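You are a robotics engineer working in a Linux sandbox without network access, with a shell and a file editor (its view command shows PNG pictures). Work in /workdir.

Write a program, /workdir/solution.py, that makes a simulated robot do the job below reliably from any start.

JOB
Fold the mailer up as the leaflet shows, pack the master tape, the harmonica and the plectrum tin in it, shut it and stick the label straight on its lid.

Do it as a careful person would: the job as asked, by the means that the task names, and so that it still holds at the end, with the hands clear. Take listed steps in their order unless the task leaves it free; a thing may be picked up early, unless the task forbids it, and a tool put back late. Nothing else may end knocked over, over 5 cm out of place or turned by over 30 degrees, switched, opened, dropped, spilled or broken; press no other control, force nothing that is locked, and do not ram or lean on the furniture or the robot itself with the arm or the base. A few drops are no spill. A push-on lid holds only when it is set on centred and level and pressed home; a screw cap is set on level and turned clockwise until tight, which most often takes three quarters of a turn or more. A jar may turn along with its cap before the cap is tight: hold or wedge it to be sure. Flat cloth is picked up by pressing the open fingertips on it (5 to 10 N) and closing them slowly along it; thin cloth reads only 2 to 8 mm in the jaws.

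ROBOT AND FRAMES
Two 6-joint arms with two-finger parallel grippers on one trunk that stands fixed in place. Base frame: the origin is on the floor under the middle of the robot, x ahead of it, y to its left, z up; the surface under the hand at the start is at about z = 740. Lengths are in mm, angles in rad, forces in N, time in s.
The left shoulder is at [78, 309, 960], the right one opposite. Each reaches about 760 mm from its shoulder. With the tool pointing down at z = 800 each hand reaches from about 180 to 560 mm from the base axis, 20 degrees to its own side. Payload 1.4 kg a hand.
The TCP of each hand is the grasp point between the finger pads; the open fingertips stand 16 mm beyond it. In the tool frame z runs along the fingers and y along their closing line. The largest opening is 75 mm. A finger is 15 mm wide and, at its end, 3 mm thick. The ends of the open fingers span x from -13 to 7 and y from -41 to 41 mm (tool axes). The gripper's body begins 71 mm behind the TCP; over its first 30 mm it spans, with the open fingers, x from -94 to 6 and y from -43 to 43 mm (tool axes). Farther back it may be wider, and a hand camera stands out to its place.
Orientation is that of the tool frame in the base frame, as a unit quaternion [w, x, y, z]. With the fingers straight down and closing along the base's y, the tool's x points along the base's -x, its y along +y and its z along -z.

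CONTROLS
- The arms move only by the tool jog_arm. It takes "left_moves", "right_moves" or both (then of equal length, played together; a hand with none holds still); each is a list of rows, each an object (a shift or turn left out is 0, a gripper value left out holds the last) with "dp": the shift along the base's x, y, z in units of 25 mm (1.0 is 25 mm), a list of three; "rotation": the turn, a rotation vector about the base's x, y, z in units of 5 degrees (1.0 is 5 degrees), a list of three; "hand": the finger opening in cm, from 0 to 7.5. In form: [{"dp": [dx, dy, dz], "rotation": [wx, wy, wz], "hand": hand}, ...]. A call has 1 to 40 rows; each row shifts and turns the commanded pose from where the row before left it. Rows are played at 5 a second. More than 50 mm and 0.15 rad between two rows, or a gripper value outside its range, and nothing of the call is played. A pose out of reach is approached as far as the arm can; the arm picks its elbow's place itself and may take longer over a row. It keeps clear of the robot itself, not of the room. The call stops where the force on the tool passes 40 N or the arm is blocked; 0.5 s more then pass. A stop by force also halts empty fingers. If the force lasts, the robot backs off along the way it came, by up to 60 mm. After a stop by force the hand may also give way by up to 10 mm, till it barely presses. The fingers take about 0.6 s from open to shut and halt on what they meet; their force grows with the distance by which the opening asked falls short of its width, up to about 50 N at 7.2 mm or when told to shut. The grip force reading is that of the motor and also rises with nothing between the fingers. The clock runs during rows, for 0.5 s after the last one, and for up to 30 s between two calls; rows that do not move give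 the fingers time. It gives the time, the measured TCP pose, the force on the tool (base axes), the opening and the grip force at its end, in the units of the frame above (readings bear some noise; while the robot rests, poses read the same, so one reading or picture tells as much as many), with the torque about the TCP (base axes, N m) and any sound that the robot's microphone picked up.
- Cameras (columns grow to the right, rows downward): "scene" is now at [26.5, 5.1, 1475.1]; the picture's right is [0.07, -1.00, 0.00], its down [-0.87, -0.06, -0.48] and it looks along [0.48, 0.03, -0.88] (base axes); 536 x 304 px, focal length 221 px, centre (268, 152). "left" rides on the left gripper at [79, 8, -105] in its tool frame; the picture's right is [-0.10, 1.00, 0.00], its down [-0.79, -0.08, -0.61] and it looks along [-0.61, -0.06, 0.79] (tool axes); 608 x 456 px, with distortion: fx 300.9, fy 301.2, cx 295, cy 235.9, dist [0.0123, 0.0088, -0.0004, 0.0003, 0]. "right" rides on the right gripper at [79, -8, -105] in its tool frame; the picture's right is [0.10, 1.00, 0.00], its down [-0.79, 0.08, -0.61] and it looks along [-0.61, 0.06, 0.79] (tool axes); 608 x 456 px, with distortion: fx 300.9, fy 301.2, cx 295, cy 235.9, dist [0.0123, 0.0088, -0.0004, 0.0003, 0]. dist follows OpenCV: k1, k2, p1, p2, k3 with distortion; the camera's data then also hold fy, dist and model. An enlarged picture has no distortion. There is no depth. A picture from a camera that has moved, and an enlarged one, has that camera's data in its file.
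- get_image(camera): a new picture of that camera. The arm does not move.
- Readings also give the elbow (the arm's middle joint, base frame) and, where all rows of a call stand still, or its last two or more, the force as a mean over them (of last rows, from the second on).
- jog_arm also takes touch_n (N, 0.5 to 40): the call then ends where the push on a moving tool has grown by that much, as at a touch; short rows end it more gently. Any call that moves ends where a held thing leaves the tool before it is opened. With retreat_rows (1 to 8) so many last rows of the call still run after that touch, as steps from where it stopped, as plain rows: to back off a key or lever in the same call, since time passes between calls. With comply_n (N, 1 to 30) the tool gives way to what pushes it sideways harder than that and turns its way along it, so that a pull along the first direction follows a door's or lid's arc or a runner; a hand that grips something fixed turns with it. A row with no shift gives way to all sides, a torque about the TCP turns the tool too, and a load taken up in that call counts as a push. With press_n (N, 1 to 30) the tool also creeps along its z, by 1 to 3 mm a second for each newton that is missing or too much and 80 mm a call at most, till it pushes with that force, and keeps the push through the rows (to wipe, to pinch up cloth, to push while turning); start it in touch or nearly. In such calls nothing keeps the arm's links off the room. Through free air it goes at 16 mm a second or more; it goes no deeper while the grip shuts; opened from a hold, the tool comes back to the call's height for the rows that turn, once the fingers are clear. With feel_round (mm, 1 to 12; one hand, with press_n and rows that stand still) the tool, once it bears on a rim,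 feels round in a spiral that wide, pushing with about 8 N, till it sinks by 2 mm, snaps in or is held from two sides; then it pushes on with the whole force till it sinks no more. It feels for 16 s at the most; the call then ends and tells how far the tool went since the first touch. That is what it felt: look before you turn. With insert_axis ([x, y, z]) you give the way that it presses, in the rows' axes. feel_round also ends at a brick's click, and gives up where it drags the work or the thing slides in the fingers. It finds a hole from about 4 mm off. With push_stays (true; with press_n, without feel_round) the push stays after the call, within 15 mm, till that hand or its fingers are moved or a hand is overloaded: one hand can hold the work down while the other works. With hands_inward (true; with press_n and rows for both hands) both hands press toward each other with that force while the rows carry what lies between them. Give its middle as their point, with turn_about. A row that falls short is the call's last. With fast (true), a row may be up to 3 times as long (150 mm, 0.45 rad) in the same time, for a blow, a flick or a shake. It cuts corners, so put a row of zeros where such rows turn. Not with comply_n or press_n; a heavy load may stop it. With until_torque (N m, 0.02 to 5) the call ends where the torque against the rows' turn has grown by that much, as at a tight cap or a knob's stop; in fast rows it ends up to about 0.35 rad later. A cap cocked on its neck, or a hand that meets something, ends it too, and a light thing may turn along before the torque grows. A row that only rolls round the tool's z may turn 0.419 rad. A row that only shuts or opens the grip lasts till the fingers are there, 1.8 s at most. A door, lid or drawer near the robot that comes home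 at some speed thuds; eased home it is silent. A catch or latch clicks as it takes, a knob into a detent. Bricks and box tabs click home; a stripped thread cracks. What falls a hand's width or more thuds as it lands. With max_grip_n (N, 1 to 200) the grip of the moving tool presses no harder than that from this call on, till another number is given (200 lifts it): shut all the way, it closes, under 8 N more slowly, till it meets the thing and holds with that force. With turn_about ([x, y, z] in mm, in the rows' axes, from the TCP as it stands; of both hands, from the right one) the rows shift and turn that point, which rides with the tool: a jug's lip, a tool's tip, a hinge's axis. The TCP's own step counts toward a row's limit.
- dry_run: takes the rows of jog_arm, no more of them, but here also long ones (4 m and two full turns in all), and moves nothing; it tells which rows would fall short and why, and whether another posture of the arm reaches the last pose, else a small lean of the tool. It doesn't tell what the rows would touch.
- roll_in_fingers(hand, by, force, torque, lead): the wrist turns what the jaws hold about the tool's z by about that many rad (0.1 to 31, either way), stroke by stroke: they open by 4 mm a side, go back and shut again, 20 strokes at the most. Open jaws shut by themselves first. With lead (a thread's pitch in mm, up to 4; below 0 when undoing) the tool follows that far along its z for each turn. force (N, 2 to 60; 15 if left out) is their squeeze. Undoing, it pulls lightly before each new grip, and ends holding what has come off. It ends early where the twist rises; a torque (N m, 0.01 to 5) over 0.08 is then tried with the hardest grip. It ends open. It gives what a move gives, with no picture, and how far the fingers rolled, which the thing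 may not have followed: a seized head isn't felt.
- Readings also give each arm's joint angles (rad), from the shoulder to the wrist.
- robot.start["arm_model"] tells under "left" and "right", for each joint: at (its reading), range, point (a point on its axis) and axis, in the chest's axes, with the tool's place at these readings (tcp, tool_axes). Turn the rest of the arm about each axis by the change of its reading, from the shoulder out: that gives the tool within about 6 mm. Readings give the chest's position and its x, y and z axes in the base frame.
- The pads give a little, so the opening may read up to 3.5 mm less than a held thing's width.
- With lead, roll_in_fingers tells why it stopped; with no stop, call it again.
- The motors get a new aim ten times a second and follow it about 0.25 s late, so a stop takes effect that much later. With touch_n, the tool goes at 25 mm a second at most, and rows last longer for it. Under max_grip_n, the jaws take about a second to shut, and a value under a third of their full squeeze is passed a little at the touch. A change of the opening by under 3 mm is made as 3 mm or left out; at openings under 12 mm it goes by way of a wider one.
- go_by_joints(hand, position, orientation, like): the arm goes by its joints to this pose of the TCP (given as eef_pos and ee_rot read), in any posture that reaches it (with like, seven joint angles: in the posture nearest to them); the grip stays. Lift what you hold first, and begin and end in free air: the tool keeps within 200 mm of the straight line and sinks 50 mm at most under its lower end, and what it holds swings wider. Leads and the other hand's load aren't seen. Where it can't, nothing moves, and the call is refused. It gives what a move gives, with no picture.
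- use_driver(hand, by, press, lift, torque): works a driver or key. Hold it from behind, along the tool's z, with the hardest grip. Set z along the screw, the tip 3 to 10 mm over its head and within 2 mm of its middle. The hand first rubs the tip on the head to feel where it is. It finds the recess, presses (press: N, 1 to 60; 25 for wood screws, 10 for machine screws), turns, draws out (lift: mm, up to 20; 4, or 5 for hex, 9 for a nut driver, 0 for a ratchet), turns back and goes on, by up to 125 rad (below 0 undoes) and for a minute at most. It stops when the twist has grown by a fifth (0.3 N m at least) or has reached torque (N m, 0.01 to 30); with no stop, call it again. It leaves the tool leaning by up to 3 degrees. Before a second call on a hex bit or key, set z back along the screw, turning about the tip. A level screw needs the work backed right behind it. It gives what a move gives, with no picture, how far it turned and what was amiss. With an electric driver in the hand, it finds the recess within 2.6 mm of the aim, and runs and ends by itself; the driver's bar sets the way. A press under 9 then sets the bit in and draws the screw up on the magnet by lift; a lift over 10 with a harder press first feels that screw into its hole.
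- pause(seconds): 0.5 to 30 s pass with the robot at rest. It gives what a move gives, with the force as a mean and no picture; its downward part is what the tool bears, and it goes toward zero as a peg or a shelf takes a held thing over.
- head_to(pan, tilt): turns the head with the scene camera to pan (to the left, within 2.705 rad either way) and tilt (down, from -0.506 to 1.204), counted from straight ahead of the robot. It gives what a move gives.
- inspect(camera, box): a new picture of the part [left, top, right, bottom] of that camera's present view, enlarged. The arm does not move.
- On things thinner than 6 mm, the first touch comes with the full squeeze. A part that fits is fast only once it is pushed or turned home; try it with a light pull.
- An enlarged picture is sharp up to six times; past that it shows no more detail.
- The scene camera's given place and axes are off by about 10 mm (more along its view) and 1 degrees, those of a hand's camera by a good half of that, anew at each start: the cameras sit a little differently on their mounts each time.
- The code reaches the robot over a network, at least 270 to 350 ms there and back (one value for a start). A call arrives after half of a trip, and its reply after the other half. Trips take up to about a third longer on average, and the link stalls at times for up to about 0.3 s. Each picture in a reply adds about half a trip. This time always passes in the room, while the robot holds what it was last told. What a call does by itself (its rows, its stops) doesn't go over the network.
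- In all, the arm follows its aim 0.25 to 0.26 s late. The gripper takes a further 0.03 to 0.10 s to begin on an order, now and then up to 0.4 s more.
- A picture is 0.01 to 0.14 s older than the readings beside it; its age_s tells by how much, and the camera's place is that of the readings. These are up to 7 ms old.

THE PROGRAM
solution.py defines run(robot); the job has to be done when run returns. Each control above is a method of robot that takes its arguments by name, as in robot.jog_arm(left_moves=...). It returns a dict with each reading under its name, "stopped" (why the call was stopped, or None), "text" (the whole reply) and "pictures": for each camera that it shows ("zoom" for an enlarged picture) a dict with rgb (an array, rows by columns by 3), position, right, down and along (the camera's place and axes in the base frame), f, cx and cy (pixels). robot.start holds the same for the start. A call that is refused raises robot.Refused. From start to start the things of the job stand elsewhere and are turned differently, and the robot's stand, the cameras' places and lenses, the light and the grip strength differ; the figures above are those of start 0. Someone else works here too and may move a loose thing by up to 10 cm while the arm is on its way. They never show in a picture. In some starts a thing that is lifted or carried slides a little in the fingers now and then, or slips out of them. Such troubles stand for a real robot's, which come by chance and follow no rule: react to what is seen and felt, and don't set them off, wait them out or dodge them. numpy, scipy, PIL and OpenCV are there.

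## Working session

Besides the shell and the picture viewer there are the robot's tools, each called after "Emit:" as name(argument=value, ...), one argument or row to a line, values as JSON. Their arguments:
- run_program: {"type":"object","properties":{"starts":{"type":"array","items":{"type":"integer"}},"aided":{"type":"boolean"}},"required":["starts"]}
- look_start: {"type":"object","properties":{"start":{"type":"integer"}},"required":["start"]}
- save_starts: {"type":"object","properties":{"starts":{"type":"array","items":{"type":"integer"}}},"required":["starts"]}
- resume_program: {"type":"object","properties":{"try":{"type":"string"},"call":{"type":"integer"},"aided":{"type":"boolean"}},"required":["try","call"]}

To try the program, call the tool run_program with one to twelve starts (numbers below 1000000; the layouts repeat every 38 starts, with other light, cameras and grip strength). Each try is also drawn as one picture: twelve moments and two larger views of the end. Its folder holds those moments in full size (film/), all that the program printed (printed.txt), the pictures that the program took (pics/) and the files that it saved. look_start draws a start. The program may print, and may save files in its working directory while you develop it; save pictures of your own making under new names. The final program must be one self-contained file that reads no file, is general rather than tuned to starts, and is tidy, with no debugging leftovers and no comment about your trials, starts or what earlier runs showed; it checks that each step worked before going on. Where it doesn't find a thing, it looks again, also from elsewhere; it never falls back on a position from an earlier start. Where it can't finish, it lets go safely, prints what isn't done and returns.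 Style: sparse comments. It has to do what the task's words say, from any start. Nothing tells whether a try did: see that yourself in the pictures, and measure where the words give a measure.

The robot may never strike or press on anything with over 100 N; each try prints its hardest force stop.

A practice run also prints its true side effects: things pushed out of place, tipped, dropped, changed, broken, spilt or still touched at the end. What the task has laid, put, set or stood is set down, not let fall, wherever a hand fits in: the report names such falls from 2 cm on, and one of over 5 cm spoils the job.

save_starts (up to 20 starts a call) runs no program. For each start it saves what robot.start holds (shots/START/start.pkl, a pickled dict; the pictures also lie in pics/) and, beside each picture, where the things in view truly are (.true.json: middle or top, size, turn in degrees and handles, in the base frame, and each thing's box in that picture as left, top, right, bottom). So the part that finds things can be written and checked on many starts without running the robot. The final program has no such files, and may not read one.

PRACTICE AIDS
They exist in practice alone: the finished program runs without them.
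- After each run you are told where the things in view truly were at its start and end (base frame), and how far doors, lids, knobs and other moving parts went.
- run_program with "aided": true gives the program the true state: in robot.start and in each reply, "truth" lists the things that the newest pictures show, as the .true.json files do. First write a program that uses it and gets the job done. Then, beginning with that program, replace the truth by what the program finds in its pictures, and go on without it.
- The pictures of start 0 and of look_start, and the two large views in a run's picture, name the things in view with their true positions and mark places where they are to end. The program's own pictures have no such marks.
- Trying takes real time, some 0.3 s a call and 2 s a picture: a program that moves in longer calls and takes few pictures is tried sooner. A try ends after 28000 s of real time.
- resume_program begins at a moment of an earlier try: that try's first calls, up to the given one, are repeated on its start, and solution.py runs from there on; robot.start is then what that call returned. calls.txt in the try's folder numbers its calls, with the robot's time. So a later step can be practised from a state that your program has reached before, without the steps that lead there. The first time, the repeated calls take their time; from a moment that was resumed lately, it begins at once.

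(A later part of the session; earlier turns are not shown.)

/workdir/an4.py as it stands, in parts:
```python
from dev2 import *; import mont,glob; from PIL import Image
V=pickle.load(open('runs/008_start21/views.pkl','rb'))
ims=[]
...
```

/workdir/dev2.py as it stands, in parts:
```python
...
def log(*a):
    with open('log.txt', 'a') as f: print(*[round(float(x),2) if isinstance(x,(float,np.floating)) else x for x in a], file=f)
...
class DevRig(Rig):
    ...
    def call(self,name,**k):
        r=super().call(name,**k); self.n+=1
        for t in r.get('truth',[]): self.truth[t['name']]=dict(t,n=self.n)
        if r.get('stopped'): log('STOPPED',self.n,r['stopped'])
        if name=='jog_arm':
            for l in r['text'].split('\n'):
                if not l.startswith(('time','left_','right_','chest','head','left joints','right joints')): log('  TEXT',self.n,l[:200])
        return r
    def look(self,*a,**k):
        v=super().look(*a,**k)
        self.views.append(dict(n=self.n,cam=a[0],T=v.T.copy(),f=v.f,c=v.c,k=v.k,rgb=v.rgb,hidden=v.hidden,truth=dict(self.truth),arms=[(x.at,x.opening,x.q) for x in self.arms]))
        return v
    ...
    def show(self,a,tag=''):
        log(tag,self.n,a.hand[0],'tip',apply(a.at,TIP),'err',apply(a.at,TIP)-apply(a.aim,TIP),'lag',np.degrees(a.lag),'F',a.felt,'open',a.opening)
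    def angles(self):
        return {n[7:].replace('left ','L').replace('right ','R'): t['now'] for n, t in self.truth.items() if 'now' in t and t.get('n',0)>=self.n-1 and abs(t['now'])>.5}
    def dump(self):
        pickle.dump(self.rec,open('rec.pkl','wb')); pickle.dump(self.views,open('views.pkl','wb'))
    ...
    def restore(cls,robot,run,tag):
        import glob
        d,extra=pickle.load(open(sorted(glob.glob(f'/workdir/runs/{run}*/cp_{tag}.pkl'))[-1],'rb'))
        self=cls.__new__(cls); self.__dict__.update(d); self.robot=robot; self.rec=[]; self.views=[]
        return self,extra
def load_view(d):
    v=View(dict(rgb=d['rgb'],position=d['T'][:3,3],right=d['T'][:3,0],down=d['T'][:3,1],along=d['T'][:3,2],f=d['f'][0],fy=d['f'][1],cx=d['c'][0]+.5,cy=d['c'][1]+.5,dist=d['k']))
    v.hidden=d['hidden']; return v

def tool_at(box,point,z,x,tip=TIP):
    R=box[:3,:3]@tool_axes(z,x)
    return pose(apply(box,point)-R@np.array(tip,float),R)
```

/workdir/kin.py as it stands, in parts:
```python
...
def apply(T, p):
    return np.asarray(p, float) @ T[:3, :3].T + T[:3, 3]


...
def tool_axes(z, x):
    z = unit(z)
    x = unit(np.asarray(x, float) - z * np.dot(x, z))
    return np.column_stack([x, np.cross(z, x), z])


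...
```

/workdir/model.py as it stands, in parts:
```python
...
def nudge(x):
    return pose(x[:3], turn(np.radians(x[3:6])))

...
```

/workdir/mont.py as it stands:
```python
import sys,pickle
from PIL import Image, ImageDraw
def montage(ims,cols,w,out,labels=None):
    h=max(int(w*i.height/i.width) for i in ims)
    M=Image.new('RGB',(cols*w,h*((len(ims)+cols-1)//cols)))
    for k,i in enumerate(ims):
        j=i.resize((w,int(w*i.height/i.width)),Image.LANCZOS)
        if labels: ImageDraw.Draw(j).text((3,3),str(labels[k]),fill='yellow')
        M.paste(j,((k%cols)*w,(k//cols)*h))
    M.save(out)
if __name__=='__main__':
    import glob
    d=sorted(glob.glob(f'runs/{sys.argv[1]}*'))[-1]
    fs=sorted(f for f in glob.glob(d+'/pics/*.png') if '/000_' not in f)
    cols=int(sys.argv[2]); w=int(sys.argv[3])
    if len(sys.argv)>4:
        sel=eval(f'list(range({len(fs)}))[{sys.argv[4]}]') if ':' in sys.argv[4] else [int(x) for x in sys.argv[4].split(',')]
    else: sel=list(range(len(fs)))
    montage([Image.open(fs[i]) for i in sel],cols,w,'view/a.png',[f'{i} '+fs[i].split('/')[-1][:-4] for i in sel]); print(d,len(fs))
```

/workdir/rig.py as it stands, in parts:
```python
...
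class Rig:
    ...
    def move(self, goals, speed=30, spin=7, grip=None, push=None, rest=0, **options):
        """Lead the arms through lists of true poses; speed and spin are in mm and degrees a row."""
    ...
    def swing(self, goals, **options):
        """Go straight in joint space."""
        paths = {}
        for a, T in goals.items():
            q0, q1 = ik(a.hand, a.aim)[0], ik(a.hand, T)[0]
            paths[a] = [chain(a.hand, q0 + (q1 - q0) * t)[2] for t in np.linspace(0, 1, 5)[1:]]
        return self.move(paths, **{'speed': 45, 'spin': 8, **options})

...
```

```bash
cd /workdir; d=$(ls -d runs/* | tail -1); cut -c1-250 $d/log.txt; tail -3 $d/calls.txt
```

```text
fingers left [ 0.1 -0.4 -0.8 -0.   0.1  0. ] 40 46
[17.83, -7.01, -1.16, 0.24, -1.28, -0.72, -0.18, -0.26, -1.43, 2.97, 0.97, 0.36, -1.42, -3.17, 2.57, -0.7, -0.41, -0.19, -0.0, 0.09, 0.26, 0.18, 0.26, 0.09, -0.21, -0.09, -0.07, -0.03, -0.05, 0.17]
fingers right [-1.1  1.6  1.1 -0.   0.   0.7] 40 46
[23.68, 3.35, 1.39, 0.17, -1.45, 0.65, -1.03, -0.05, 0.23, 3.2, -1.31, -1.97, -0.61, 6.4, 12.55, 0.38, 0.67, 0.54, 0.0, 0.07, 0.11, 0.33, 0.23, 0.09, -0.14, -0.11, -0.08, 0.03, -0.08, 0.16]
CHECKPOINT cal call 54 t 103.9
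z20 56 l tip [443.3  23.8 762.8] err [-4.1 -1.5  0. ] lag [ 0.1  1.7  0.3 -0.5 -0.7 -0.1] F [0.3 0.2 0.9] open 0.0
   corner [-47.7  26.3  20. ] [0.3 0.2 0.9] [0.04, 0.0, 0.03]
z6 57 l tip [448.   23.5 750.6] err [ 0.6 -1.8  1.8] lag [-0.6  1.5  0.3 -0.6 -0.8 -0.6] F [-0.8 -0.2  0.9] open 0.0
   corner [-48.4  31.    7.8] [-0.8 -0.2  0.9] [0.06, -0.01, 0.06]
z4 58 l tip [446.   25.4 746.9] err [-1.4  0.1  0. ] lag [-0.5  1.3  1.  -1.  -0.7  0.7] F [ 0.3 -0.2  1.2] open 0.0
   corner [-49.8  28.6   4.1] [ 0.3 -0.2  1.2] [0.04, 0.0, -0.01]
z2 59 l tip [445.7  25.8 744.8] err [-1.7  0.5 -0. ] lag [-0.4  1.4  0.7 -0.8 -0.7 -0.8] F [-0.1 -0.1  2.3] open 0.0
   corner [-50.2  28.2   2. ] [-0.1 -0.1  2.3] [0.03, 0.03, 0.02]
z0 60 l tip [445.1  26.3 744.4] err [-2.3  1.   1.6] lag [-0.3  1.5 -0.3 -1.3 -0.4  0.6] F [-3.1  1.6  1.7] open 0.0
   corner [-50.5  27.5   1.6] [-3.1  1.6  1.7] [0.03, -0.03, 0.01]
z-4 61 l tip [446.   25.7 744.5] err [-1.5  0.5  5.7] lag [-0.3  2.   0.8 -2.   0.6 -0. ] F [-1.6  0.1  3.6] open 0.0
   corner [-50.1  28.4   1.7] [-1.6  0.1  3.6] [0.02, 0.05, -0.03]
z-8 62 l tip [445.9  25.7 744. ] err [-1.5  0.4  9.2] lag [-0.1  2.5  1.  -2.2  0.9 -0.3] F [-0.3  1.2  7.1] open 0.0
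   corner [-50.1  28.4   1.2] [-0.3  1.2  7.1] [0.04, 0.01, -0.02]
z-12 63 l tip [445.4  24.3 743.9] err [-2.1 -0.9 13.1] lag [ 0.   3.   1.1 -2.7  0.9 -1.1] F [-1.2  2.3  9.1] open 0.0
   corner [-48.7  28.2   1.1] [-1.2  2.3  9.1] [0.06, 0.1, 0.01]
z-16 64 l tip [445.8  24.7 743.6] err [-1.7 -0.5 16.8] lag [ 0.2  3.5  1.2 -3.3  0.9 -0.9] F [-1.8  2.  10.3] open 0.0
   corner [-49.1  28.4   0.8] [-1.8  2.  10.3] [0.12, 0.09, 0.02]
above 69 r tip [264.  -23.5 747.4] err [0.4 1.3 0.9] lag [ 0.3 -0.7 -1.   0.5  0.6  1. ] F [-1.  -0.1 -1.5] open 0.0
   corner [  43.7 -139.8    5.9]
down 70 r tip [259.  -30.4 739.1] err [-4.6 -5.6 -0.3] lag [ 0.2  1.7  0.2 -1.3  0.3  0.4] F [ 0.3 -1.3  8.4] open 0.0
   corner [  51.4 -143.4   -2.3]
push 71 r tip [260.7 -32.4 738.8] err [-18.6  -4.4  -0.7] lag [-1.   1.4 -1.1 -2.4  1.8 -1.6] F [-5.8 -1.7  3.8] open 0.0
   corner [  53.1 -141.4   -2.6]
{}
CHECKPOINT edge call 72 t 134.4
15 73 r tip [282.2 -29.4 758. ] err [ 1.1 -1.1 -1.1] lag [-0.3 -1.6 -0.8  0.6 -0.2 -0.4] F [-0.3 -0.5 -1.1] open 0.0
   corner [  45.8 -120.9   16.5]
{}
45 75 r tip [300.7 -34.8 784.5] err [-1.4 -2.1 -0.8] lag [ 0.6 -1.2  0.6 -0.8  1.1 -0.4] F [ 1.3  1.6 -0.3] open 0.0
   corner [  47.4 -101.3   43.1]
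{}
90 77 r tip [343.2 -42.7 795.3] err [-1.8 -1.1 -2.1] lag [-0.4  1.2 -1.2  0.7 -0.4 -0.6] F [-2.5 -1.8  0.4] open 0.0
   corner [ 46.5 -58.1  53.9]
{}
back 79 r tip [277.6 -28.9 798.6] err [ 0.1 -1.3 -0.7] lag [ 0.5 -1.2  0.6  0.8  0.6  0.7] F [ 0.8  1.3 -1.3] open 0.0
   corner [  46.2 -125.1   57.2]
{}
{}
80 147.1 s get_image
81 158.3 s pause
82 158.6 s get_image
```

```bash
cd /workdir; cat > an5.py <<'EOF'
from dev2 import *
import sys,glob
rec=pickle.load(open(sorted(glob.glob(f'runs/{sys.argv[1]}*'))[-1]+'/rec.pkl','rb'))
np.set_printoptions(precision=2,suppress=True,linewidth=200)
i=int(sys.argv[2]); h=HANDS[i]; last=None
for r in rec:
    a=r['arms'][i]
    if r['n']>=int(sys.argv[3]) and r['n']<=int(sys.argv[4]):
        print(r['n'],'moved',np.degrees(a['q']-last['q']),'short',np.degrees(ik(h,a['aim'])[0]-ik(h,a['at'])[0]),'lag',np.degrees(a['lag']),'way',a['way'].round(1))
    last=a
print(np.degrees(last['q']))
EOF
python3 an5.py 009 1 66 79; python3 mont.py 009 4 400
```

```text
66 moved [  0.71   8.84   4.59 -13.72   0.64   0.55] short [-0.45 -0.15 -0.33 -0.68 -0.31 -0.08] lag [ 0.01  1.13  0.6  -1.31  0.4   0.53] way [ 1.  1.  1. -1.  1.  1.]
67 moved [-0.63 -0.18 -0.08 -1.05 -0.17 -0.18] short [ 0.08 -0.21 -0.36  0.33 -0.24  0.4 ] lag [-0.18 -1.02 -0.94 -0.98 -0.6  -0.46] way [-1. -1. -1. -1. -1. -1.]
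68 moved [-0.05 -0.24  0.01  0.08 -0.46 -0.04] short [ 0.16  0.02 -0.36  0.18  0.23  0.11] lag [-0.07 -1.01 -1.33  0.73 -0.37  0.94] way [-1. -1. -1.  1. -1.  1.]
69 moved [ 0.18  0.04 -0.68  0.42  0.11  0.01] short [ 0.07 -0.01  0.3  -0.24  0.28  0.07] lag [ 0.27 -0.74 -1.03  0.51  0.65  1.03] way [ 1. -1. -1.  1.  1.  1.]
70 moved [ 0.37  1.02  1.46 -1.    0.61  0.4 ] short [-0.24  0.45 -0.75 -0.66 -0.39 -0.23] lag [ 0.17  1.74  0.23 -1.33  0.32  0.36] way [ 1.  1.  1. -1.  1.  1.]
71 moved [-2.46  1.38 -2.43  3.24 -3.56 -1.58] short [-0.56  0.11 -0.17 -3.04  2.38 -0.84] lag [-1.02  1.42 -1.08 -2.36  1.76 -1.58] way [-1.  1. -1.  1. -1. -1.]
73 moved [-1.11 -3.03 -1.52  1.49  2.46 -1.49] short [ 0.17 -0.25  0.11 -0.03 -0.12  0.21] lag [-0.26 -1.56 -0.81  0.59 -0.24 -0.43] way [-1.  -1.  -1.   1.  -0.3 -1. ]
75 moved [ 4.56 -6.27  3.85 -3.13 14.02 -0.14] short [ 0.22  0.13 -0.26 -0.25  0.45  0.21] lag [ 0.59 -1.15  0.62 -0.82  1.12 -0.45] way [ 1. -1.  1. -1.  1. -1.]
77 moved [-7.13  1.9  -5.52  2.98 -2.43 -6.45] short [ 0.01 -0.12 -0.29  0.07  0.21  0.03] lag [-0.39  1.18 -1.21  0.69 -0.43 -0.63] way [-1.  1. -1.  1. -1. -1.]
79 moved [11.55 -5.41  6.13  0.05  4.42 10.37] short [ 0.11  0.05 -0.28  0.21 -0.02  0.04] lag [ 0.48 -1.24  0.61  0.81  0.62  0.68] way [ 1. -1.  1.  1.  1.  1.]
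[ 62.35  14.68 127.93  12.67  99.16 -18.16]
runs/009_start21 8
```

View /workdir/view/a.png

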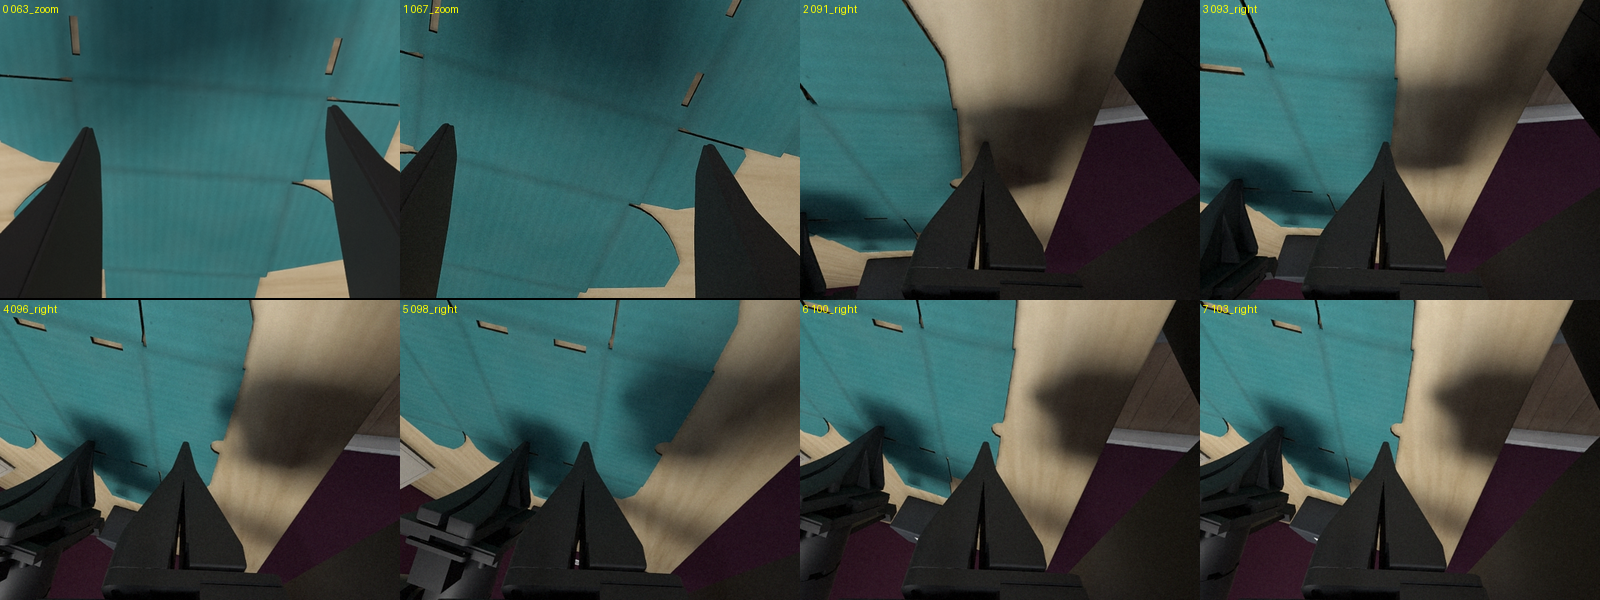

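```bash
cd /workdir; cat > start21.py <<'EOF'
from dev2 import *
def begin(robot):
    g,e=DevRig.restore(robot,'008','cal'); g2,_=DevRig.restore(robot,'009','cal')
    for a,b in zip(g.arms,g2.arms):
        a.model,a.fingers=b.model,b.fingers; a.aim=a.at
    return g,e['box']
EOF
cat > solution.py <<'EOF'
import sys
sys.path.insert(0,'/workdir')
from start21 import *
def run(robot):
    g,box=begin(robot); L,R=g.arms
    try:
        zl=(np.sin(.6),0,-np.cos(.6))
        H=lambda z:tool_at(box,(-50,30,z),zl,(-1,0,0),(6,0,16))
        zr=(-np.sin(.3),0,-np.cos(.3))
        S=lambda y,z,t=0:tool_at(box,(45,y,z),rx(np.radians(t))@zr,(1,0,0),(6,0,16))
        g.swing({L:H(60),R:S(-135,60)})
        g.move({L:[H(10),H(1)],R:[S(-135,20),S(-135,-2)]},speed=6,rest=1)
        def st(tag):
            g.show(R,tag); log('   corner',apply(inv(box)@R.at,(6,0,16)))
        st('down')
        B=box[:3,:3]
        g.move({},push={L:(0,0,-14),R:B@(0,4,-2)},rest=2); st('push')
        g.look('right'); log(g.angles())
        arc=lambda th,r,t=0:S(-56.5-r*np.cos(np.radians(th)),r*np.sin(np.radians(th)),t)
        g.move({R:[S(-130,-2),S(-130,0),arc(5,73),arc(10,73)]},push={R:B@(0,4,0)},speed=1.5,rest=1); st('10')
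        g.look('right'); log(g.angles())
        g.move({R:[arc(25,70,5),arc(35,66,10),arc(45,62,15)]},push={R:B@(0,2,0)},speed=6,rest=1); st('45')
        g.look('right'); log(g.angles())
        g.move({R:[arc(60,58,15),arc(75,56,15),arc(85,56,15)]},push={R:B@(0,0,0)},speed=6,rest=1); st('90')
        g.look('right'); log(g.angles())
        g.move({R:[arc(75,56,15),arc(60,58,15),arc(30,100,15)]},speed=10,rest=1); st('back')
        g.look('right'); log(g.angles())
        g.call('pause',seconds=5)
        g.look('right'); log(g.angles())
    finally: g.dump()
EOF
```

```text
(no output)
```

Emit:
resume_program(
  try="008_start21",
  call=48,
  aided=true,
)

```text
start 21: the program ran to its end; ended at 116 s after 14 calls; force stops 0; side effects: post box is still touched; picture: runs/010_start21/film.png
truly, at the start (base frame, mm): mailer middle [402.0, -11.0, 741.0], turned -102.0 degrees; master tape middle [550.0, -368.0, 752.0], turned 83.0 degrees; mailer inside top [406.0, -12.0, 743.0], turned -102.0 degrees; harmonica middle [455.0, -352.0, 753.0], turned 76.0 degrees; plectrum tin middle [369.0, -336.0, 752.0], turned 86.0 degrees; label middle [439.0, 334.0, 815.0], turned -97.0 degrees; label feeder middle [476.0, 329.0, 777.0], turned -97.0 degrees; mailer left inner wall middle [443.0, 181.0, 741.0], turned to 0.0 degrees (shut 90.0, open 0.0); purple post tray middle [463.0, -353.0, 746.0], turned 80.0 degrees; mailer left wall top middle [435.0, 144.0, 741.0], turned to 0.0 degrees (shut 90.0, open 0.0); mailer left front ear middle [335.0, 111.0, 741.0], turned to -0.0 degrees (shut 90.0, open 0.0); mailer left outer wall middle [427.0, 106.0, 741.0], turned to -0.0 degrees (shut 90.0, open 0.0); mailer right inner wall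 middle [362.0, -203.0, 741.0], turned to 0.0 degrees (shut 90.0, open 0.0); mailer front wall middle [313.0, 8.0, 741.0], turned to 0.0 degrees (shut 90.0, open 0.0); mailer left back ear middle [513.0, 74.0, 741.0], turned to 0.0 degrees (shut 90.0, open 0.0)
truly, at the end (base frame, mm): mailer middle [403.0, -11.0, 741.0], turned -102.0 degrees; master tape middle [550.0, -368.0, 752.0], turned 83.0 degrees; mailer inside top [407.0, -12.0, 743.0], turned -102.0 degrees; harmonica middle [455.0, -352.0, 753.0], turned 76.0 degrees; plectrum tin middle [369.0, -336.0, 752.0], turned 86.0 degrees; label middle [439.0, 334.0, 815.0], turned -97.0 degrees; mailer left outer wall middle [427.0, 106.0, 742.0], turned to 0.0 degrees (shut 90.0, open 0.0); mailer left back ear middle [513.0, 74.0, 742.0], turned to 0.0 degrees (shut 90.0, open 0.0); mailer back wall middle [493.0, -30.0, 741.0], turned to 0.0 degrees (shut 90.0, open 0.0); mailer front wall middle [313.0, 8.0, 742.0], turned to 0.2 degrees (shut 90.0, open 0.0); mailer left wall top middle [435.0, 144.0, 742.0], turned to -0.0 degrees (shut 90.0, open 0.0); mailer right front ear middle [293.0, -96.0, 742.0], turned to 0.0 degrees (shut 90.0, open 0.0); mailer left front ear middle [335.0, 110.0, 742.0], turned to 0.0 degrees (shut 90.0, open 0.0); mailer left inner wall middle [443.0, 181.0, 742.0], turned to -0.0 degrees (shut 90.0, open 0.0); mailer left lid wing middle [601.0, 49.0, 742.0], turned to 0.0 degrees (shut 90.0, open 0.0); mailer lid middle [582.0, -48.0, 742.0], turned to -0.0 degrees (shut 90.0, open 0.0)
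truly, parts that move: mailer left inner wall turns from 90 (shut) to 0 (open) degrees: 0 at the start, 0 to 0 on the way, -0 at the end; mailer left wall top turns from 90 (shut) to 0 (open) degrees: 0 at the start, 0 to 0 on the way, -0 at the end; mailer left front ear turns from 90 (shut) to 0 (open) degrees: -0 at the start, -0 to -0 on the way, 0 at the end; mailer left outer wall turns from 90 (shut) to 0 (open) degrees: -0 at the start, -0 to -0 on the way, 0 at the end; mailer right inner wall turns from 90 (shut) to 0 (open) degrees: 0 at the start, 0 to 0 on the way, 0 at the end; mailer front wall turns from 90 (shut) to 0 (open) degrees: 0 at the start, 0 to 0.2 on the way, 0.2 at the end; mailer left back ear turns from 90 (shut) to 0 (open) degrees: 0 at the start, 0 to 0 on the way, 0 at the end; mailer right wall top turns from 90 (shut) to 0 (open) degrees: 0 at the start, 0 to 0 on the way, -0 at the end
```

```bash
cd /workdir; d=$(ls -d runs/* | tail -1); cut -c1-250 $d/log.txt; python3 mont.py 010 3 500
```

```text
down 50 r tip [264.1 -29.5 739.3] err [-4.4 -3.7 -0.2] lag [ 0.1  1.6  0.5 -1.4  0.5  0.4] F [-0.9 -0.2  7.4] open 0.0
   corner [  49.6 -138.6   -2.1]
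push 51 r tip [266.  -32.4 738.6] err [-2.5 -6.6 -0.9] lag [-1.   1.6 -1.2 -3.5  3.3 -1.4] F [-5.6 -1.9  6. ] open 0.0
   corner [  52.  -136.1   -2.8]
{}
10 53 r tip [294.6 -25.9 759.5] err [19.6  1.2  5.3] lag [-0.2 -1.3 -0.5 -0.8  0.8 -0.7] F [-0.9  0.6 -1.2] open 0.0
   corner [  39.8 -109.4   17.9]
{}
45 55 r tip [311.4 -35.  787.4] err [ 9.3 -2.2  2.2] lag [ 0.5 -1.5  0.9 -0.9  0.8 -0.6] F [ 0.9  1.5 -1.2] open 0.0
   corner [ 45.3 -90.8  46. ]
{}
90 57 r tip [339.5 -41.  794.2] err [-0.7 -0.4 -3. ] lag [-0.4  0.7 -0.8  0.6 -0.6 -0.8] F [-2.9 -1.3  0.5] open 0.0
   corner [ 45.6 -62.   52.8]
{}
back 59 r tip [259.9 -25.3 791.8] err [-0.3 -1.2  0.3] lag [ 0.4 -1.1  0.7  0.5  0.6  0.6] F [ 1.7  2.1 -1. ] open 0.0
   corner [  46.2 -143.2   50.3]
{}
{}
runs/010_start21 6
```

View /workdir/view/a.png

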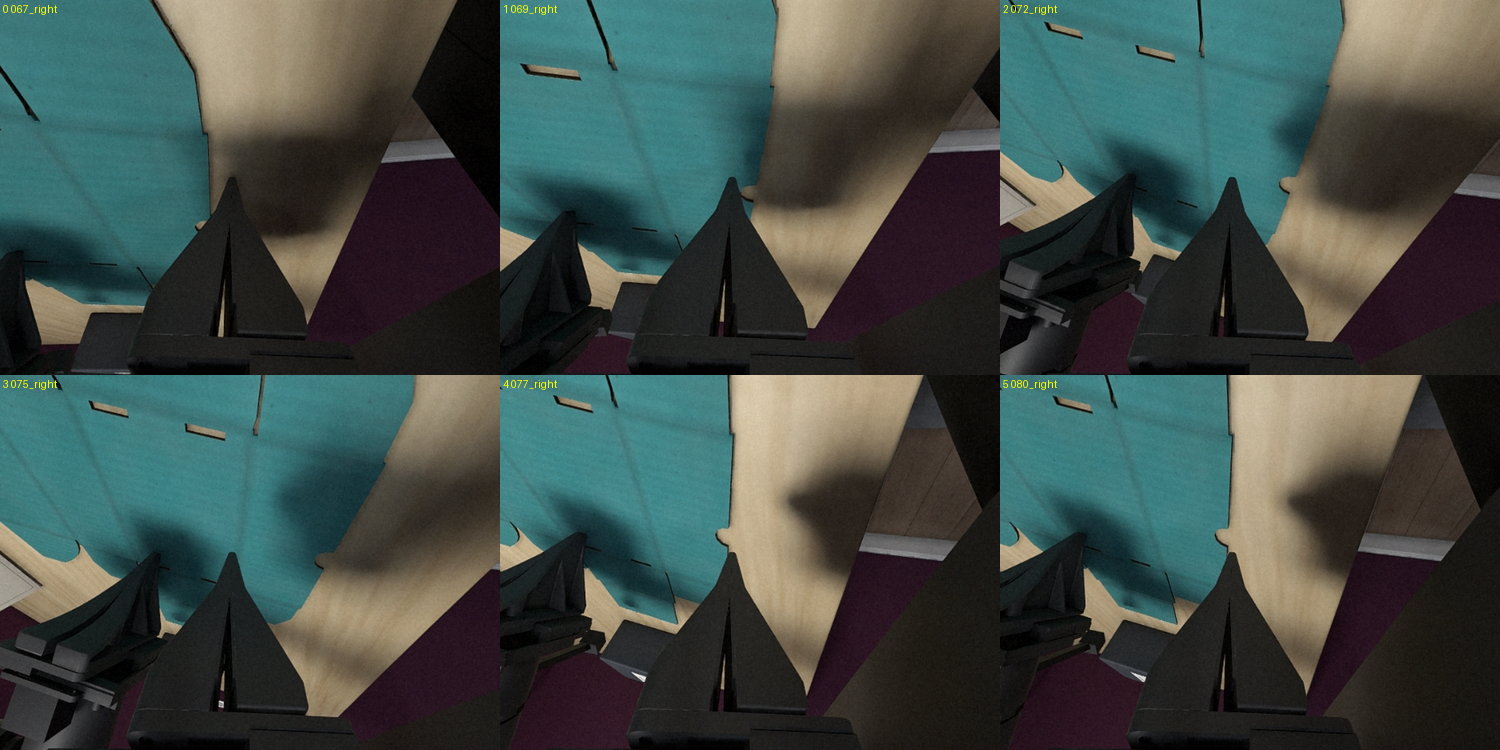

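```bash
cd /workdir; cat > an6.py <<'EOF'
from dev2 import *
import sys,glob
d=sorted(glob.glob(f'runs/{sys.argv[1]}*'))[-1]
V=pickle.load(open(d+'/views.pkl','rb'))
box=pickle.load(open('runs/008_start21/cp_cal.pkl','rb'))[1]['box']
for w in V:
    if w['cam']=='scene' or w['f'][0]>400: continue
    v=load_view(w); at=w['arms'][HANDS.index(w['cam'])][0]; m=inv(at)@v.T
    x,C,good,tot=fit([v],lambda x:(box,{},[at@nudge(x)@m]),[6]*3+[1]*3,(14,8,4,3,3))
    print(w['n'],'model',apply(inv(box)@at,(6,0,16)),'seen',apply(inv(box)@at@nudge(x),(6,0,16)),x[3:],good,tot,np.sqrt(np.diag(C)))
EOF
python3 an6.py 010; python3 an6.py 009;  python3 an5.py 010 1 50 53
```

```text
52 model [  52.  -136.1   -2.8] seen [  52.  -139.    -3.4] [-0.1  0.2  0.2] 61 154 [1.7 0.6 3.8 0.8 0.5 0.5]
54 model [  39.8 -109.4   17.9] seen [  39.7 -112.1   18.5] [-0.2  0.1  0.3] 69 166 [1.8 0.6 2.8 0.5 0.5 0.3]
56 model [ 45.3 -90.8  46. ] seen [ 47.5 -92.8  45.9] [-0.3  0.1  0.4] 108 199 [1.5 1.  2.1 0.3 0.4 0.3]
58 model [ 45.6 -62.   52.8] seen [ 46.3 -63.8  53.6] [-0.3  0.1  0.3] 105 206 [1.4 1.5 2.  0.3 0.6 0.4]
60 model [  46.2 -143.2   50.3] seen [  46.5 -144.5   49.9] [-0.1  0.2  0.3] 105 177 [2.1 0.6 3.3 0.4 0.4 0.3]
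62 model [  46.2 -143.2   50.3] seen [  46.4 -144.9   49.5] [-0.1  0.2  0.3] 110 180 [1.8 0.5 3.1 0.4 0.4 0.3]
72 model [  53.1 -141.4   -2.6] seen [  53.2 -144.2   -3.3] [-0.2  0.2  0.2] 66 151 [1.7 0.7 3.6 0.7 0.5 0.5]
74 model [  45.8 -120.9   16.5] seen [  46.  -123.1   17.7] [-0.2  0.4  0.1] 58 162 [1.6 0.6 1.9 0.8 0.4 0.5]
76 model [  47.4 -101.3   43.1] seen [  48.8 -102.5   43.7] [-0.2  0.2  0.4] 109 195 [1.6 0.9 2.3 0.4 0.4 0.3]
78 model [ 46.5 -58.1  53.9] seen [ 46.2 -60.1  54.5] [-0.4  0.1  0.1] 109 209 [1.3 1.5 2.  0.3 0.6 0.5]
80 model [  46.2 -125.1   57.2] seen [  47.2 -126.4   57.2] [-0.3  0.2  0.1] 110 187 [1.9 0.8 2.9 0.4 0.4 0.3]
82 model [  46.2 -125.1   57.2] seen [  47.7 -127.4   56.8] [-0.3  0.3 -0. ] 106 187 [1.8 0.8 2.9 0.4 0.4 0.3]
50 moved [  0.51   9.04   4.6  -14.31   0.46   0.4 ] short [-0.3   0.28 -0.41 -0.76 -0.21 -0.16] lag [ 0.14  1.58  0.53 -1.41  0.49  0.45] way [ 1.  1.  1. -1.  1.  1.]
51 moved [-0.52  0.17 -0.26  0.38  0.28 -0.25] short [ 0.02  0.11 -0.27 -1.14 -0.51  0.4 ] lag [-1.03  1.64 -1.2  -3.52  3.3  -1.4 ] way [-1.   1.  -1.  -1.  -0.3 -0.7]
53 moved [-2.28 -2.42 -2.67  1.46  1.53 -1.65] short [ 1.12  0.19  0.94  1.16 -2.14  0.8 ] lag [-0.16 -1.31 -0.48 -0.79  0.78 -0.74] way [-1. -1. -1.  1. -1. -1.]
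[ 65.66  14.94 129.45  11.42 100.28 -15.05]
```

```bash
cd /workdir; cat > solution.py <<'EOF'
import sys
sys.path.insert(0,'/workdir')
from start21 import *
def run(robot):
    g,box=begin(robot); L,R=g.arms
    try:
        zl=(np.sin(.6),0,-np.cos(.6))
        H=lambda z:tool_at(box,(-50,30,z),zl,(-1,0,0),(6,0,16))
        zr=(-np.sin(.05),0,-np.cos(.05))
        S=lambda y,z,t=0:tool_at(box,(60,y,z),rx(np.radians(t))@zr,(1,0,0),(6,0,16))
        def st(tag):
            log(tag,g.n,'corner',apply(inv(box)@R.at,(6,0,16)),'lag',np.degrees(R.lag),'F',B.T@R.felt,'hold',apply(inv(box)@L.at,(6,0,16)))
        B=box[:3,:3]
        g.swing({L:H(60),R:S(-132,60)})
        g.move({L:[H(10),H(1)],R:[S(-132,20),S(-132,6)]},speed=6,rest=1); st('a')
        for z in (4,2,0,-2):
            g.move({R:S(-132,z)},speed=6,rest=1); st(f'z{z}')
        for f in (3,5,7,9):
            g.move({},push={L:B@(0,-f*.6,-16),R:B@(0,f,0)},rest=2); st(f'push{f}')
        g.look('right'); log(g.angles())
        y=apply(inv(box)@R.at,(6,0,16))[1]
        arc=lambda th,r,t=0:S(-56.5-r*np.cos(np.radians(th)),r*np.sin(np.radians(th)),t)
        for z in (0,2,4,7,10):
            g.move({R:S(y,z)},push={R:B@(0,6,0)},speed=1.5,rest=1); st(f'up{z}')
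        g.look('right'); log(g.angles())
        g.move({R:[arc(25,70,5),arc(35,66,10),arc(45,62,15)]},push={R:B@(0,2,0),L:(0,0,-14)},speed=6,rest=1); st('45')
        g.look('right'); log(g.angles())
        g.move({R:[arc(60,58,15),arc(75,56,15),arc(85,56,15)]},push={R:B@(0,0,0)},speed=6,rest=1); st('90')
        g.look('right'); log(g.angles())
        g.move({R:[arc(75,56,15),arc(60,58,15),arc(30,100,15)]},speed=10,rest=1); st('back')
        g.look('right'); log(g.angles())
    finally: g.dump()
EOF
```

```text
(no output)
```

Emit:
resume_program(
  try="008_start21",
  call=48,
  aided=true,
)

```text
start 21: the program ran to its end; ended at 123 s after 23 calls; force stops 0; side effects: post box is still touched; picture: runs/011_start21/film.png
truly, at the start (base frame, mm): mailer middle [402.0, -11.0, 741.0], turned -102.0 degrees; master tape middle [550.0, -368.0, 752.0], turned 83.0 degrees; mailer inside top [406.0, -12.0, 743.0], turned -102.0 degrees; harmonica middle [455.0, -352.0, 753.0], turned 76.0 degrees; plectrum tin middle [369.0, -336.0, 752.0], turned 86.0 degrees; label middle [439.0, 334.0, 815.0], turned -97.0 degrees; label feeder middle [476.0, 329.0, 777.0], turned -97.0 degrees; mailer left inner wall middle [443.0, 181.0, 741.0], turned to 0.0 degrees (shut 90.0, open 0.0); purple post tray middle [463.0, -353.0, 746.0], turned 80.0 degrees; mailer left wall top middle [435.0, 144.0, 741.0], turned to 0.0 degrees (shut 90.0, open 0.0); mailer left front ear middle [335.0, 111.0, 741.0], turned to -0.0 degrees (shut 90.0, open 0.0); mailer left outer wall middle [427.0, 106.0, 741.0], turned to -0.0 degrees (shut 90.0, open 0.0); mailer right inner wall middle [362.0, -203.0, 741.0], turned to 0.0 degrees (shut 90.0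, open 0.0); mailer front wall middle [313.0, 8.0, 741.0], turned to 0.0 degrees (shut 90.0, open 0.0); mailer left back ear middle [513.0, 74.0, 741.0], turned to 0.0 degrees (shut 90.0, open 0.0)
truly, at the end (base frame, mm): mailer middle [408.0, -11.0, 741.0], turned -98.0 degrees; master tape middle [550.0, -368.0, 752.0], turned 83.0 degrees; mailer inside top [412.0, -12.0, 743.0], turned -98.0 degrees; harmonica middle [455.0, -352.0, 753.0], turned 76.0 degrees; label middle [439.0, 334.0, 815.0], turned -97.0 degrees; mailer left outer wall middle [424.0, 106.0, 741.0], turned to 0.0 degrees (shut 90.0, open 0.0); mailer left back ear middle [511.0, 81.0, 742.0], turned to 0.0 degrees (shut 90.0, open 0.0); mailer back wall middle [499.0, -24.0, 741.0], turned to 0.0 degrees (shut 90.0, open 0.0); mailer front wall middle [317.0, 1.0, 742.0], turned to 0.6 degrees (shut 90.0, open 0.0); mailer left wall top middle [429.0, 145.0, 742.0], turned to -0.0 degrees (shut 90.0, open 0.0); mailer right front ear middle [304.0, -104.0, 742.0], turned to -0.0 degrees (shut 90.0, open 0.0); mailer left front ear middle [332.0, 105.0, 742.0], turned to 0.0 degrees (shut 90.0, open 0.0); mailer left inner wall middle [434.0, 183.0, 742.0], turned to -0.0 degrees (shut 90.0, open 0.0); mailer left lid wing middle [601.0, 62.0, 741.0], turned to 0.0 degrees (shut 90.0, open 0.0); mailer lid middle [588.0, -36.0, 742.0], turned to -0.0 degrees (shut 90.0, open 0.0); mailer right back ear middle [483.0, -128.0, 742.0], turned to 0.0 degrees (shut 90.0, open 0.0)
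truly, parts that move: mailer left inner wall turns from 90 (shut) to 0 (open) degrees: 0 at the start, 0 to 0 on the way, -0 at the end; mailer left wall top turns from 90 (shut) to 0 (open) degrees: 0 at the start, 0 to 0 on the way, -0 at the end; mailer left front ear turns from 90 (shut) to 0 (open) degrees: -0 at the start, -0 to -0 on the way, 0 at the end; mailer left outer wall turns from 90 (shut) to 0 (open) degrees: -0 at the start, -0 to -0 on the way, 0 at the end; mailer right inner wall turns from 90 (shut) to 0 (open) degrees: 0 at the start, 0 to 0 on the way, 0 at the end; mailer front wall turns from 90 (shut) to 0 (open) degrees: 0 at the start, 0 to 3.3 on the way, 0.6 at the end; mailer left back ear turns from 90 (shut) to 0 (open) degrees: 0 at the start, 0 to 0 on the way, 0 at the end; mailer right wall top turns from 90 (shut) to 0 (open) degrees: 0 at the start, 0 to 0 on the way, -0 at the end
```

```bash
cd /workdir; d=$(ls -d runs/* | tail -1); cut -c1-250 $d/log.txt; python3 mont.py 011 3 500
```

```text
a 50 corner [  64.5 -133.6    3.4] lag [ 0.3  1.   0.4 -0.6  0.5  0.6] F [-0.7 -0.2  1.2] hold [-50.7  24.2   2.2]
z4 51 corner [  62.5 -131.6    1.7] lag [ 0.4  0.9 -0.9 -0.5 -0.2 -0.6] F [ 2.5 -0.3  0.9] hold [-50.6  24.2   2.1]
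z2 52 corner [  59.8 -131.3    1.7] lag [ 0.4  0.5 -1.  -0.3 -0.8  0.2] F [ 2.2 -0.1  1.2] hold [-50.6  24.2   2. ]
z0 53 corner [  59.6 -131.5   -0.6] lag [ 0.4  1.1 -0.8 -0.5 -0.7 -0.4] F [ 1.7 -1.1  0.1] hold [-50.6  24.3   2. ]
z-2 54 corner [  58.3 -131.8   -2.2] lag [ 0.4  1.2  0.6 -0.5 -0.5  0.5] F [-0.8  1.7  6.6] hold [-50.6  24.3   2. ]
push3 55 corner [  59.4 -130.1   -2.4] lag [-0.  -0.4  0.8 -1.6  2.4 -0.9] F [-2.  -0.9  2.7] hold [-51.9  21.8  -2.2]
push5 56 corner [  59.4 -126.1   -1.9] lag [-0.4 -1.5  0.4 -2.2  2.7 -0.8] F [-2.1 -1.  -1.2] hold [-52.8  19.8  -1.7]
push7 57 corner [  60.9 -125.5   -2. ] lag [-0.7 -1.5  0.  -2.6  4.4 -1.1] F [-1.5 -2.8 -1.6] hold [-51.7  20.6  -0.6]
push9 58 corner [  63.4 -122.9   -1.8] lag [-1.1 -0.9 -0.9 -3.8  5.5 -1.6] F [-0.1 -4.6 -0.5] hold [-53.1  21.1  -0.7]
{}
up0 60 corner [  68.5 -116.7   -1.1] lag [-1.2  0.8 -2.1 -3.2  3.2 -1.3] F [ 2.4 -5.5  1.3] hold [-54.3  21.5  -0.8]
up2 61 corner [  68.8 -116.3   -0. ] lag [-0.2 -2.1 -1.8 -3.3  3.2 -1.4] F [ 2.4 -3.  -0.7] hold [-54.5  21.5  -0.8]
up4 62 corner [  68.7 -115.8    2.7] lag [-0.2 -2.  -1.8 -3.3  3.1 -1.3] F [ 2.  -3.5 -2.2] hold [-54.5  21.5  -0.8]
up7 63 corner [  51.6 -101.7   12.8] lag [-0.3 -0.8 -1.3 -0.4  1.1 -0.8] F [ 0.4 -0.8 -1.2] hold [-54.4  21.4  -0.8]
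up10 64 corner [  51.6 -100.3   11.6] lag [-0.3  1.   0.6  0.2  0.7 -0.7] F [ 0.3 -0.   1. ] hold [-54.4  21.4  -0.7]
{'front wall': 0.6}
45 66 corner [ 60.9 -91.5  45.3] lag [ 0.6 -1.3  0.6 -0.7  1.1  0.7] F [-1.3  2.  -0.4] hold [-54.8  25.1   0.3]
{'front wall': 0.6}
90 68 corner [ 61.7 -61.4  54.5] lag [-0.2  1.1 -0.9  0.4 -0.4 -0.8] F [ 1.8 -1.9  0.8] hold [-54.8  25.1   0.3]
{'front wall': 0.6}
back 70 corner [  61.9 -142.6   49.2] lag [ 0.5 -1.3  0.5  0.7  0.5  0.8] F [-1.6  1.4 -1. ] hold [-54.8  25.1   0.3]
{'front wall': 0.6}
runs/011_start21 5
```

```bash
cd /workdir; cat > solution.py <<'EOF'
import sys
sys.path.insert(0,'/workdir')
from start21 import *
def run(robot):
    g,box=begin(robot); L,R=g.arms
    try:
        B=box[:3,:3]
        zl=(np.sin(.6),0,-np.cos(.6))
        H=lambda z:tool_at(box,(-30,20,z),zl,(-1,0,0),(6,0,16))
        OP=30
        ys=np.sign((tool_axes(DOWN,(1,0,0))[:,1])[1])
        P=(1,-ys*OP/2,16)
        S=lambda y,z,t=15:tool_at(box,(40,y,z),rx(np.radians(t))@DOWN,(1,0,0),P)
        def st(tag):
            log(tag,g.n,'corner',apply(inv(box)@R.at,P),'lag',np.degrees(R.lag),'F',B.T@R.felt,'hold',apply(inv(box)@L.at,(6,0,16)))
        g.swing({L:H(60),R:S(-130,40)},grip={R:OP})
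        g.move({L:[H(10),H(1)],R:[S(-130,10),S(-130,-2)]},speed=5,rest=1); st('a')
        g.move({},push={L:B@(0,-3,-20),R:B@(0,7,-1)},rest=3); st(f'push')
        g.look('right',(200,140,400,280)); log(g.angles())
        y=apply(inv(box)@R.at,P)[1]
        arc=lambda th,r,t=15:S(y+71-r*np.cos(np.radians(th)),r*np.sin(np.radians(th)),t)
        g.move({R:[arc(5,71),arc(15,71),arc(30,70),arc(45,68),arc(55,64)]},push={R:B@(0,5,0)},speed=12,rest=1); st('55')
        g.look('right'); log(g.angles())
        g.move({R:[arc(65,60,15),arc(75,56,15),arc(85,56,15)]},push={R:B@(0,0,0),L:(0,0,-14)},speed=6,rest=1); st('90')
        g.look('right'); log(g.angles())
        g.move({R:[arc(85,90,15),arc(30,120,15)]},speed=10,rest=1); st('back')
        g.look('right'); log(g.angles())
        g.call('pause',seconds=4)
        g.look('right'); log(g.angles())
    finally: g.dump()
EOF
```

```text
(no output)
```

Emit:
resume_program(
  try="008_start21",
  call=48,
  aided=true,
)

```text
start 21: the program ran to its end; ended at 111 s after 12 calls; force stops 0; side effects: post box is still touched; picture: runs/012_start21/film.png
truly, at the start (base frame, mm): mailer middle [402.0, -11.0, 741.0], turned -102.0 degrees; master tape middle [550.0, -368.0, 752.0], turned 83.0 degrees; mailer inside top [406.0, -12.0, 743.0], turned -102.0 degrees; harmonica middle [455.0, -352.0, 753.0], turned 76.0 degrees; plectrum tin middle [369.0, -336.0, 752.0], turned 86.0 degrees; label middle [439.0, 334.0, 815.0], turned -97.0 degrees; label feeder middle [476.0, 329.0, 777.0], turned -97.0 degrees; mailer left inner wall middle [443.0, 181.0, 741.0], turned to 0.0 degrees (shut 90.0, open 0.0); purple post tray middle [463.0, -353.0, 746.0], turned 80.0 degrees; mailer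 left wall top middle [435.0, 144.0, 741.0], turned to 0.0 degrees (shut 90.0, open 0.0); mailer left front ear middle [335.0, 111.0, 741.0], turned to -0.0 degrees (shut 90.0, open 0.0); mailer left outer wall middle [427.0, 106.0, 741.0], turned to -0.0 degrees (shut 90.0, open 0.0); mailer right inner wall middle [362.0, -203.0, 741.0], turned to 0.0 degrees (shut 90.0, open 0.0); mailer front wall middle [313.0, 8.0, 741.0], turned to 0.0 degrees (shut 90.0, open 0.0); mailer left back ear middle [513.0, 74.0, 741.0], turned to 0.0 degrees (shut 90.0, open 0.0)
truly, at the end (base frame, mm): mailer middle [402.0, -11.0, 741.0], turned -102.0 degrees; master tape middle [550.0, -368.0, 752.0], turned 83.0 degrees; mailer inside top [406.0, -12.0, 743.0], turned -102.0 degrees; harmonica middle [455.0, -352.0, 753.0], turned 76.0 degrees; label middle [439.0, 334.0, 815.0], turned -97.0 degrees; mailer back wall middle [493.0, -30.0, 741.0], turned to 0.0 degrees (shut 90.0, open 0.0); mailer left outer wall middle [427.0, 106.0, 742.0], turned to 0.0 degrees (shut 90.0, open 0.0); mailer left back ear middle [513.0, 74.0, 742.0], turned to 0.0 degrees (shut 90.0, open 0.0); mailer front wall middle [313.0, 8.0, 742.0], turned to 0.2 degrees (shut 90.0, open 0.0); mailer left wall top middle [435.0, 144.0, 742.0], turned to -0.0 degrees (shut 90.0, open 0.0); mailer left front ear middle [335.0, 111.0, 742.0], turned to 0.0 degrees (shut 90.0, open 0.0); mailer right front ear middle [292.0, -95.0, 742.0], turned to 0.0 degrees (shut 90.0, open 0.0); mailer right outer wall middle [378.0, -127.0, 741.0], turned to 0.0 degrees (shut 90.0, open 0.0); mailer right back ear middle [470.0, -132.0, 742.0], turned to 0.0 degrees (shut 90.0, open 0.0); mailer left inner wall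 middle [443.0, 181.0, 742.0], turned to -0.0 degrees (shut 90.0, open 0.0); mailer lid middle [581.0, -48.0, 742.0], turned to -0.0 degrees (shut 90.0, open 0.0)
truly, parts that move: mailer left inner wall turns from 90 (shut) to 0 (open) degrees: 0 at the start, 0 to 0 on the way, -0 at the end; mailer left wall top turns from 90 (shut) to 0 (open) degrees: 0 at the start, 0 to 0 on the way, -0 at the end; mailer left front ear turns from 90 (shut) to 0 (open) degrees: -0 at the start, -0 to -0 on the way, 0 at the end; mailer left outer wall turns from 90 (shut) to 0 (open) degrees: -0 at the start, -0 to -0 on the way, 0 at the end; mailer right inner wall turns from 90 (shut) to 0 (open) degrees: 0 at the start, 0 to 0 on the way, 0 at the end; mailer front wall turns from 90 (shut) to 0 (open) degrees: 0 at the start, 0 to 0.2 on the way, 0.2 at the end; mailer left back ear turns from 90 (shut) to 0 (open) degrees: 0 at the start, 0 to 0 on the way, 0 at the end; mailer right wall top turns from 90 (shut) to 0 (open) degrees: 0 at the start, 0 to 0 on the way, -0 at the end
```

```bash
cd /workdir; d=$(ls -d runs/* | tail -1); cut -c1-250 $d/log.txt; python3 mont.py 012 4 400 :4
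```

```text
a 50 corner [  43.2 -133.4   -1.3] lag [ 0.1  1.5  0.7 -1.3  0.8  0.6] F [-0.7 -1.3  5.3] hold [-29.1  17.5   2.1]
push 51 corner [  44.1 -122.8   -1.2] lag [-1.5  1.2 -1.4 -3.1  4.9 -1. ] F [ 2.8 -6.3  2.9] hold [-31.6  10.7  -4.9]
{}
  TEXT 53 right hand out of reach, approached as far as the arm can: row 7 (row 7: the arm would meet the other arm; short by 5.0 mm and 0.0 rad)
55 53 corner [ 34.9 -83.3  48.6] lag [-2.5  1.4 -3.6  2.5  0.7 -2.7] F [-0.1 -0.3 -2.3] hold [-31.4  10.6  -4.9]
{}
  TEXT 55 right hand out of reach, approached as far as the arm can: row 7 (row 7: the arm would meet the other arm; short by 4.0 mm and 0.0 rad)
90 55 corner [ 37.4 -74.8  56.9] lag [-2.9  3.6 -4.1  2.4 -0.8 -3.6] F [ 2.3 -0.3 -0.7] hold [-31.1  16.7   0.2]
{}
back 57 corner [  35.9 -173.5   67. ] lag [-2.6  1.  -0.5  0.  -0.1 -2.6] F [-1.8 -0.5 -0.2] hold [-31.1  16.7   0.2]
{}
{}
runs/012_start21 5
```

View /workdir/view/a.png

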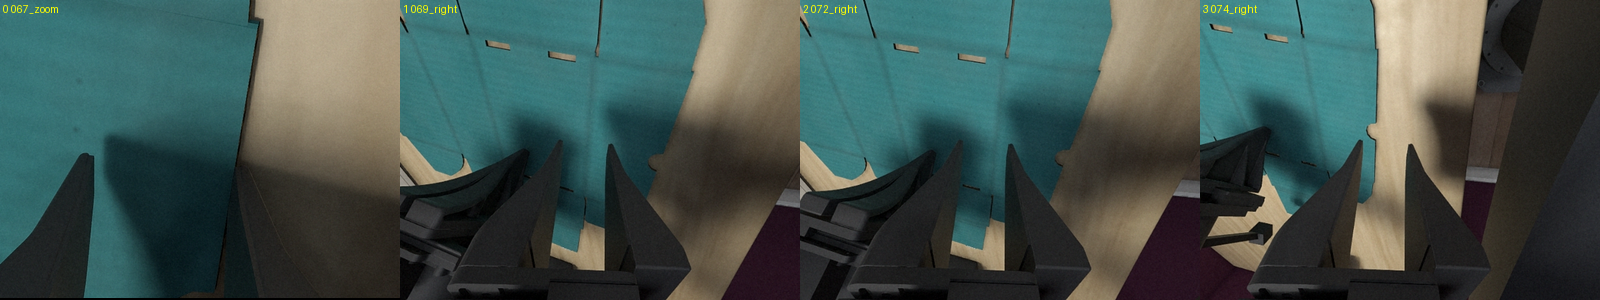

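```bash
cd /workdir; cat > solution.py <<'EOF'
import sys
sys.path.insert(0,'/workdir')
from start21 import *
def run(robot):
    g,box=begin(robot); L,R=g.arms
    try:
        B=box[:3,:3]
        zl=(np.sin(.7),0,-np.cos(.7))
        H=lambda z:tool_at(box,(-10,40,z),zl,(-1,0,0),(6,0,16))
        g.swing({L:H(60),R:tool_at(box,(40,-135,40),DOWN,(1,0,0))},grip={R:0})
        g.move({L:[H(10),H(1)]},speed=6,rest=1)
        g.move({},push={L:B@(0,-2,-16)},rest=1)
        for tilt,side,N,speed in ((-12,0,4,8),(-4,0,4,8),(-12,0,8,8),(-4,0,8,8),(-8,20,5,8),(-8,-20,5,8),(-25,0,5,8),(4,0,3,15)):
            P=(6 if side>0 else -4 if side<0 else 1,-2.3,16)
            Rm=rx(np.radians(tilt))@ry(np.radians(side))
            S=lambda y,z:tool_at(box,(35,y,z),Rm@DOWN,Rm@(1,0,0),P)
            def st(tag):
                log(tag,g.n,'corner',apply(inv(box)@R.at,P),'lag',np.degrees(R.lag),'F',B.T@R.felt)
            log('TRIAL',tilt,side,N,speed,g.truth['mailer']['centre'],g.truth['mailer']['yaw'])
            g.move({R:S(-131,25)},push={R:(0,0,0)})
            g.move({R:[S(-131,10),S(-131,-2)]},speed=5,rest=1); st('a')
            g.move({},push={R:B@(0,7,-1)},rest=2); st(f'push')
            y=apply(inv(box)@R.at,P)[1]
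            g.move({R:S(y,-2)},push={R:B@(0,N,-1)},rest=1); st(f'push')
            g.move({R:[S(y,4),S(y+1.5,14)]},push={R:B@(0,N,0)},speed=speed); st('up')
            g.look('right'); log(g.angles())
            if g.truth['mailer front wall']['now']>5:
                g.call('pause',seconds=2); g.look('right'); log(g.angles())
                g.move({R:S(y-15,14)},push={R:(0,0,0)}); g.look('right'); log('released',g.angles())
    finally: g.dump()
EOF
```

```text
(no output)
```

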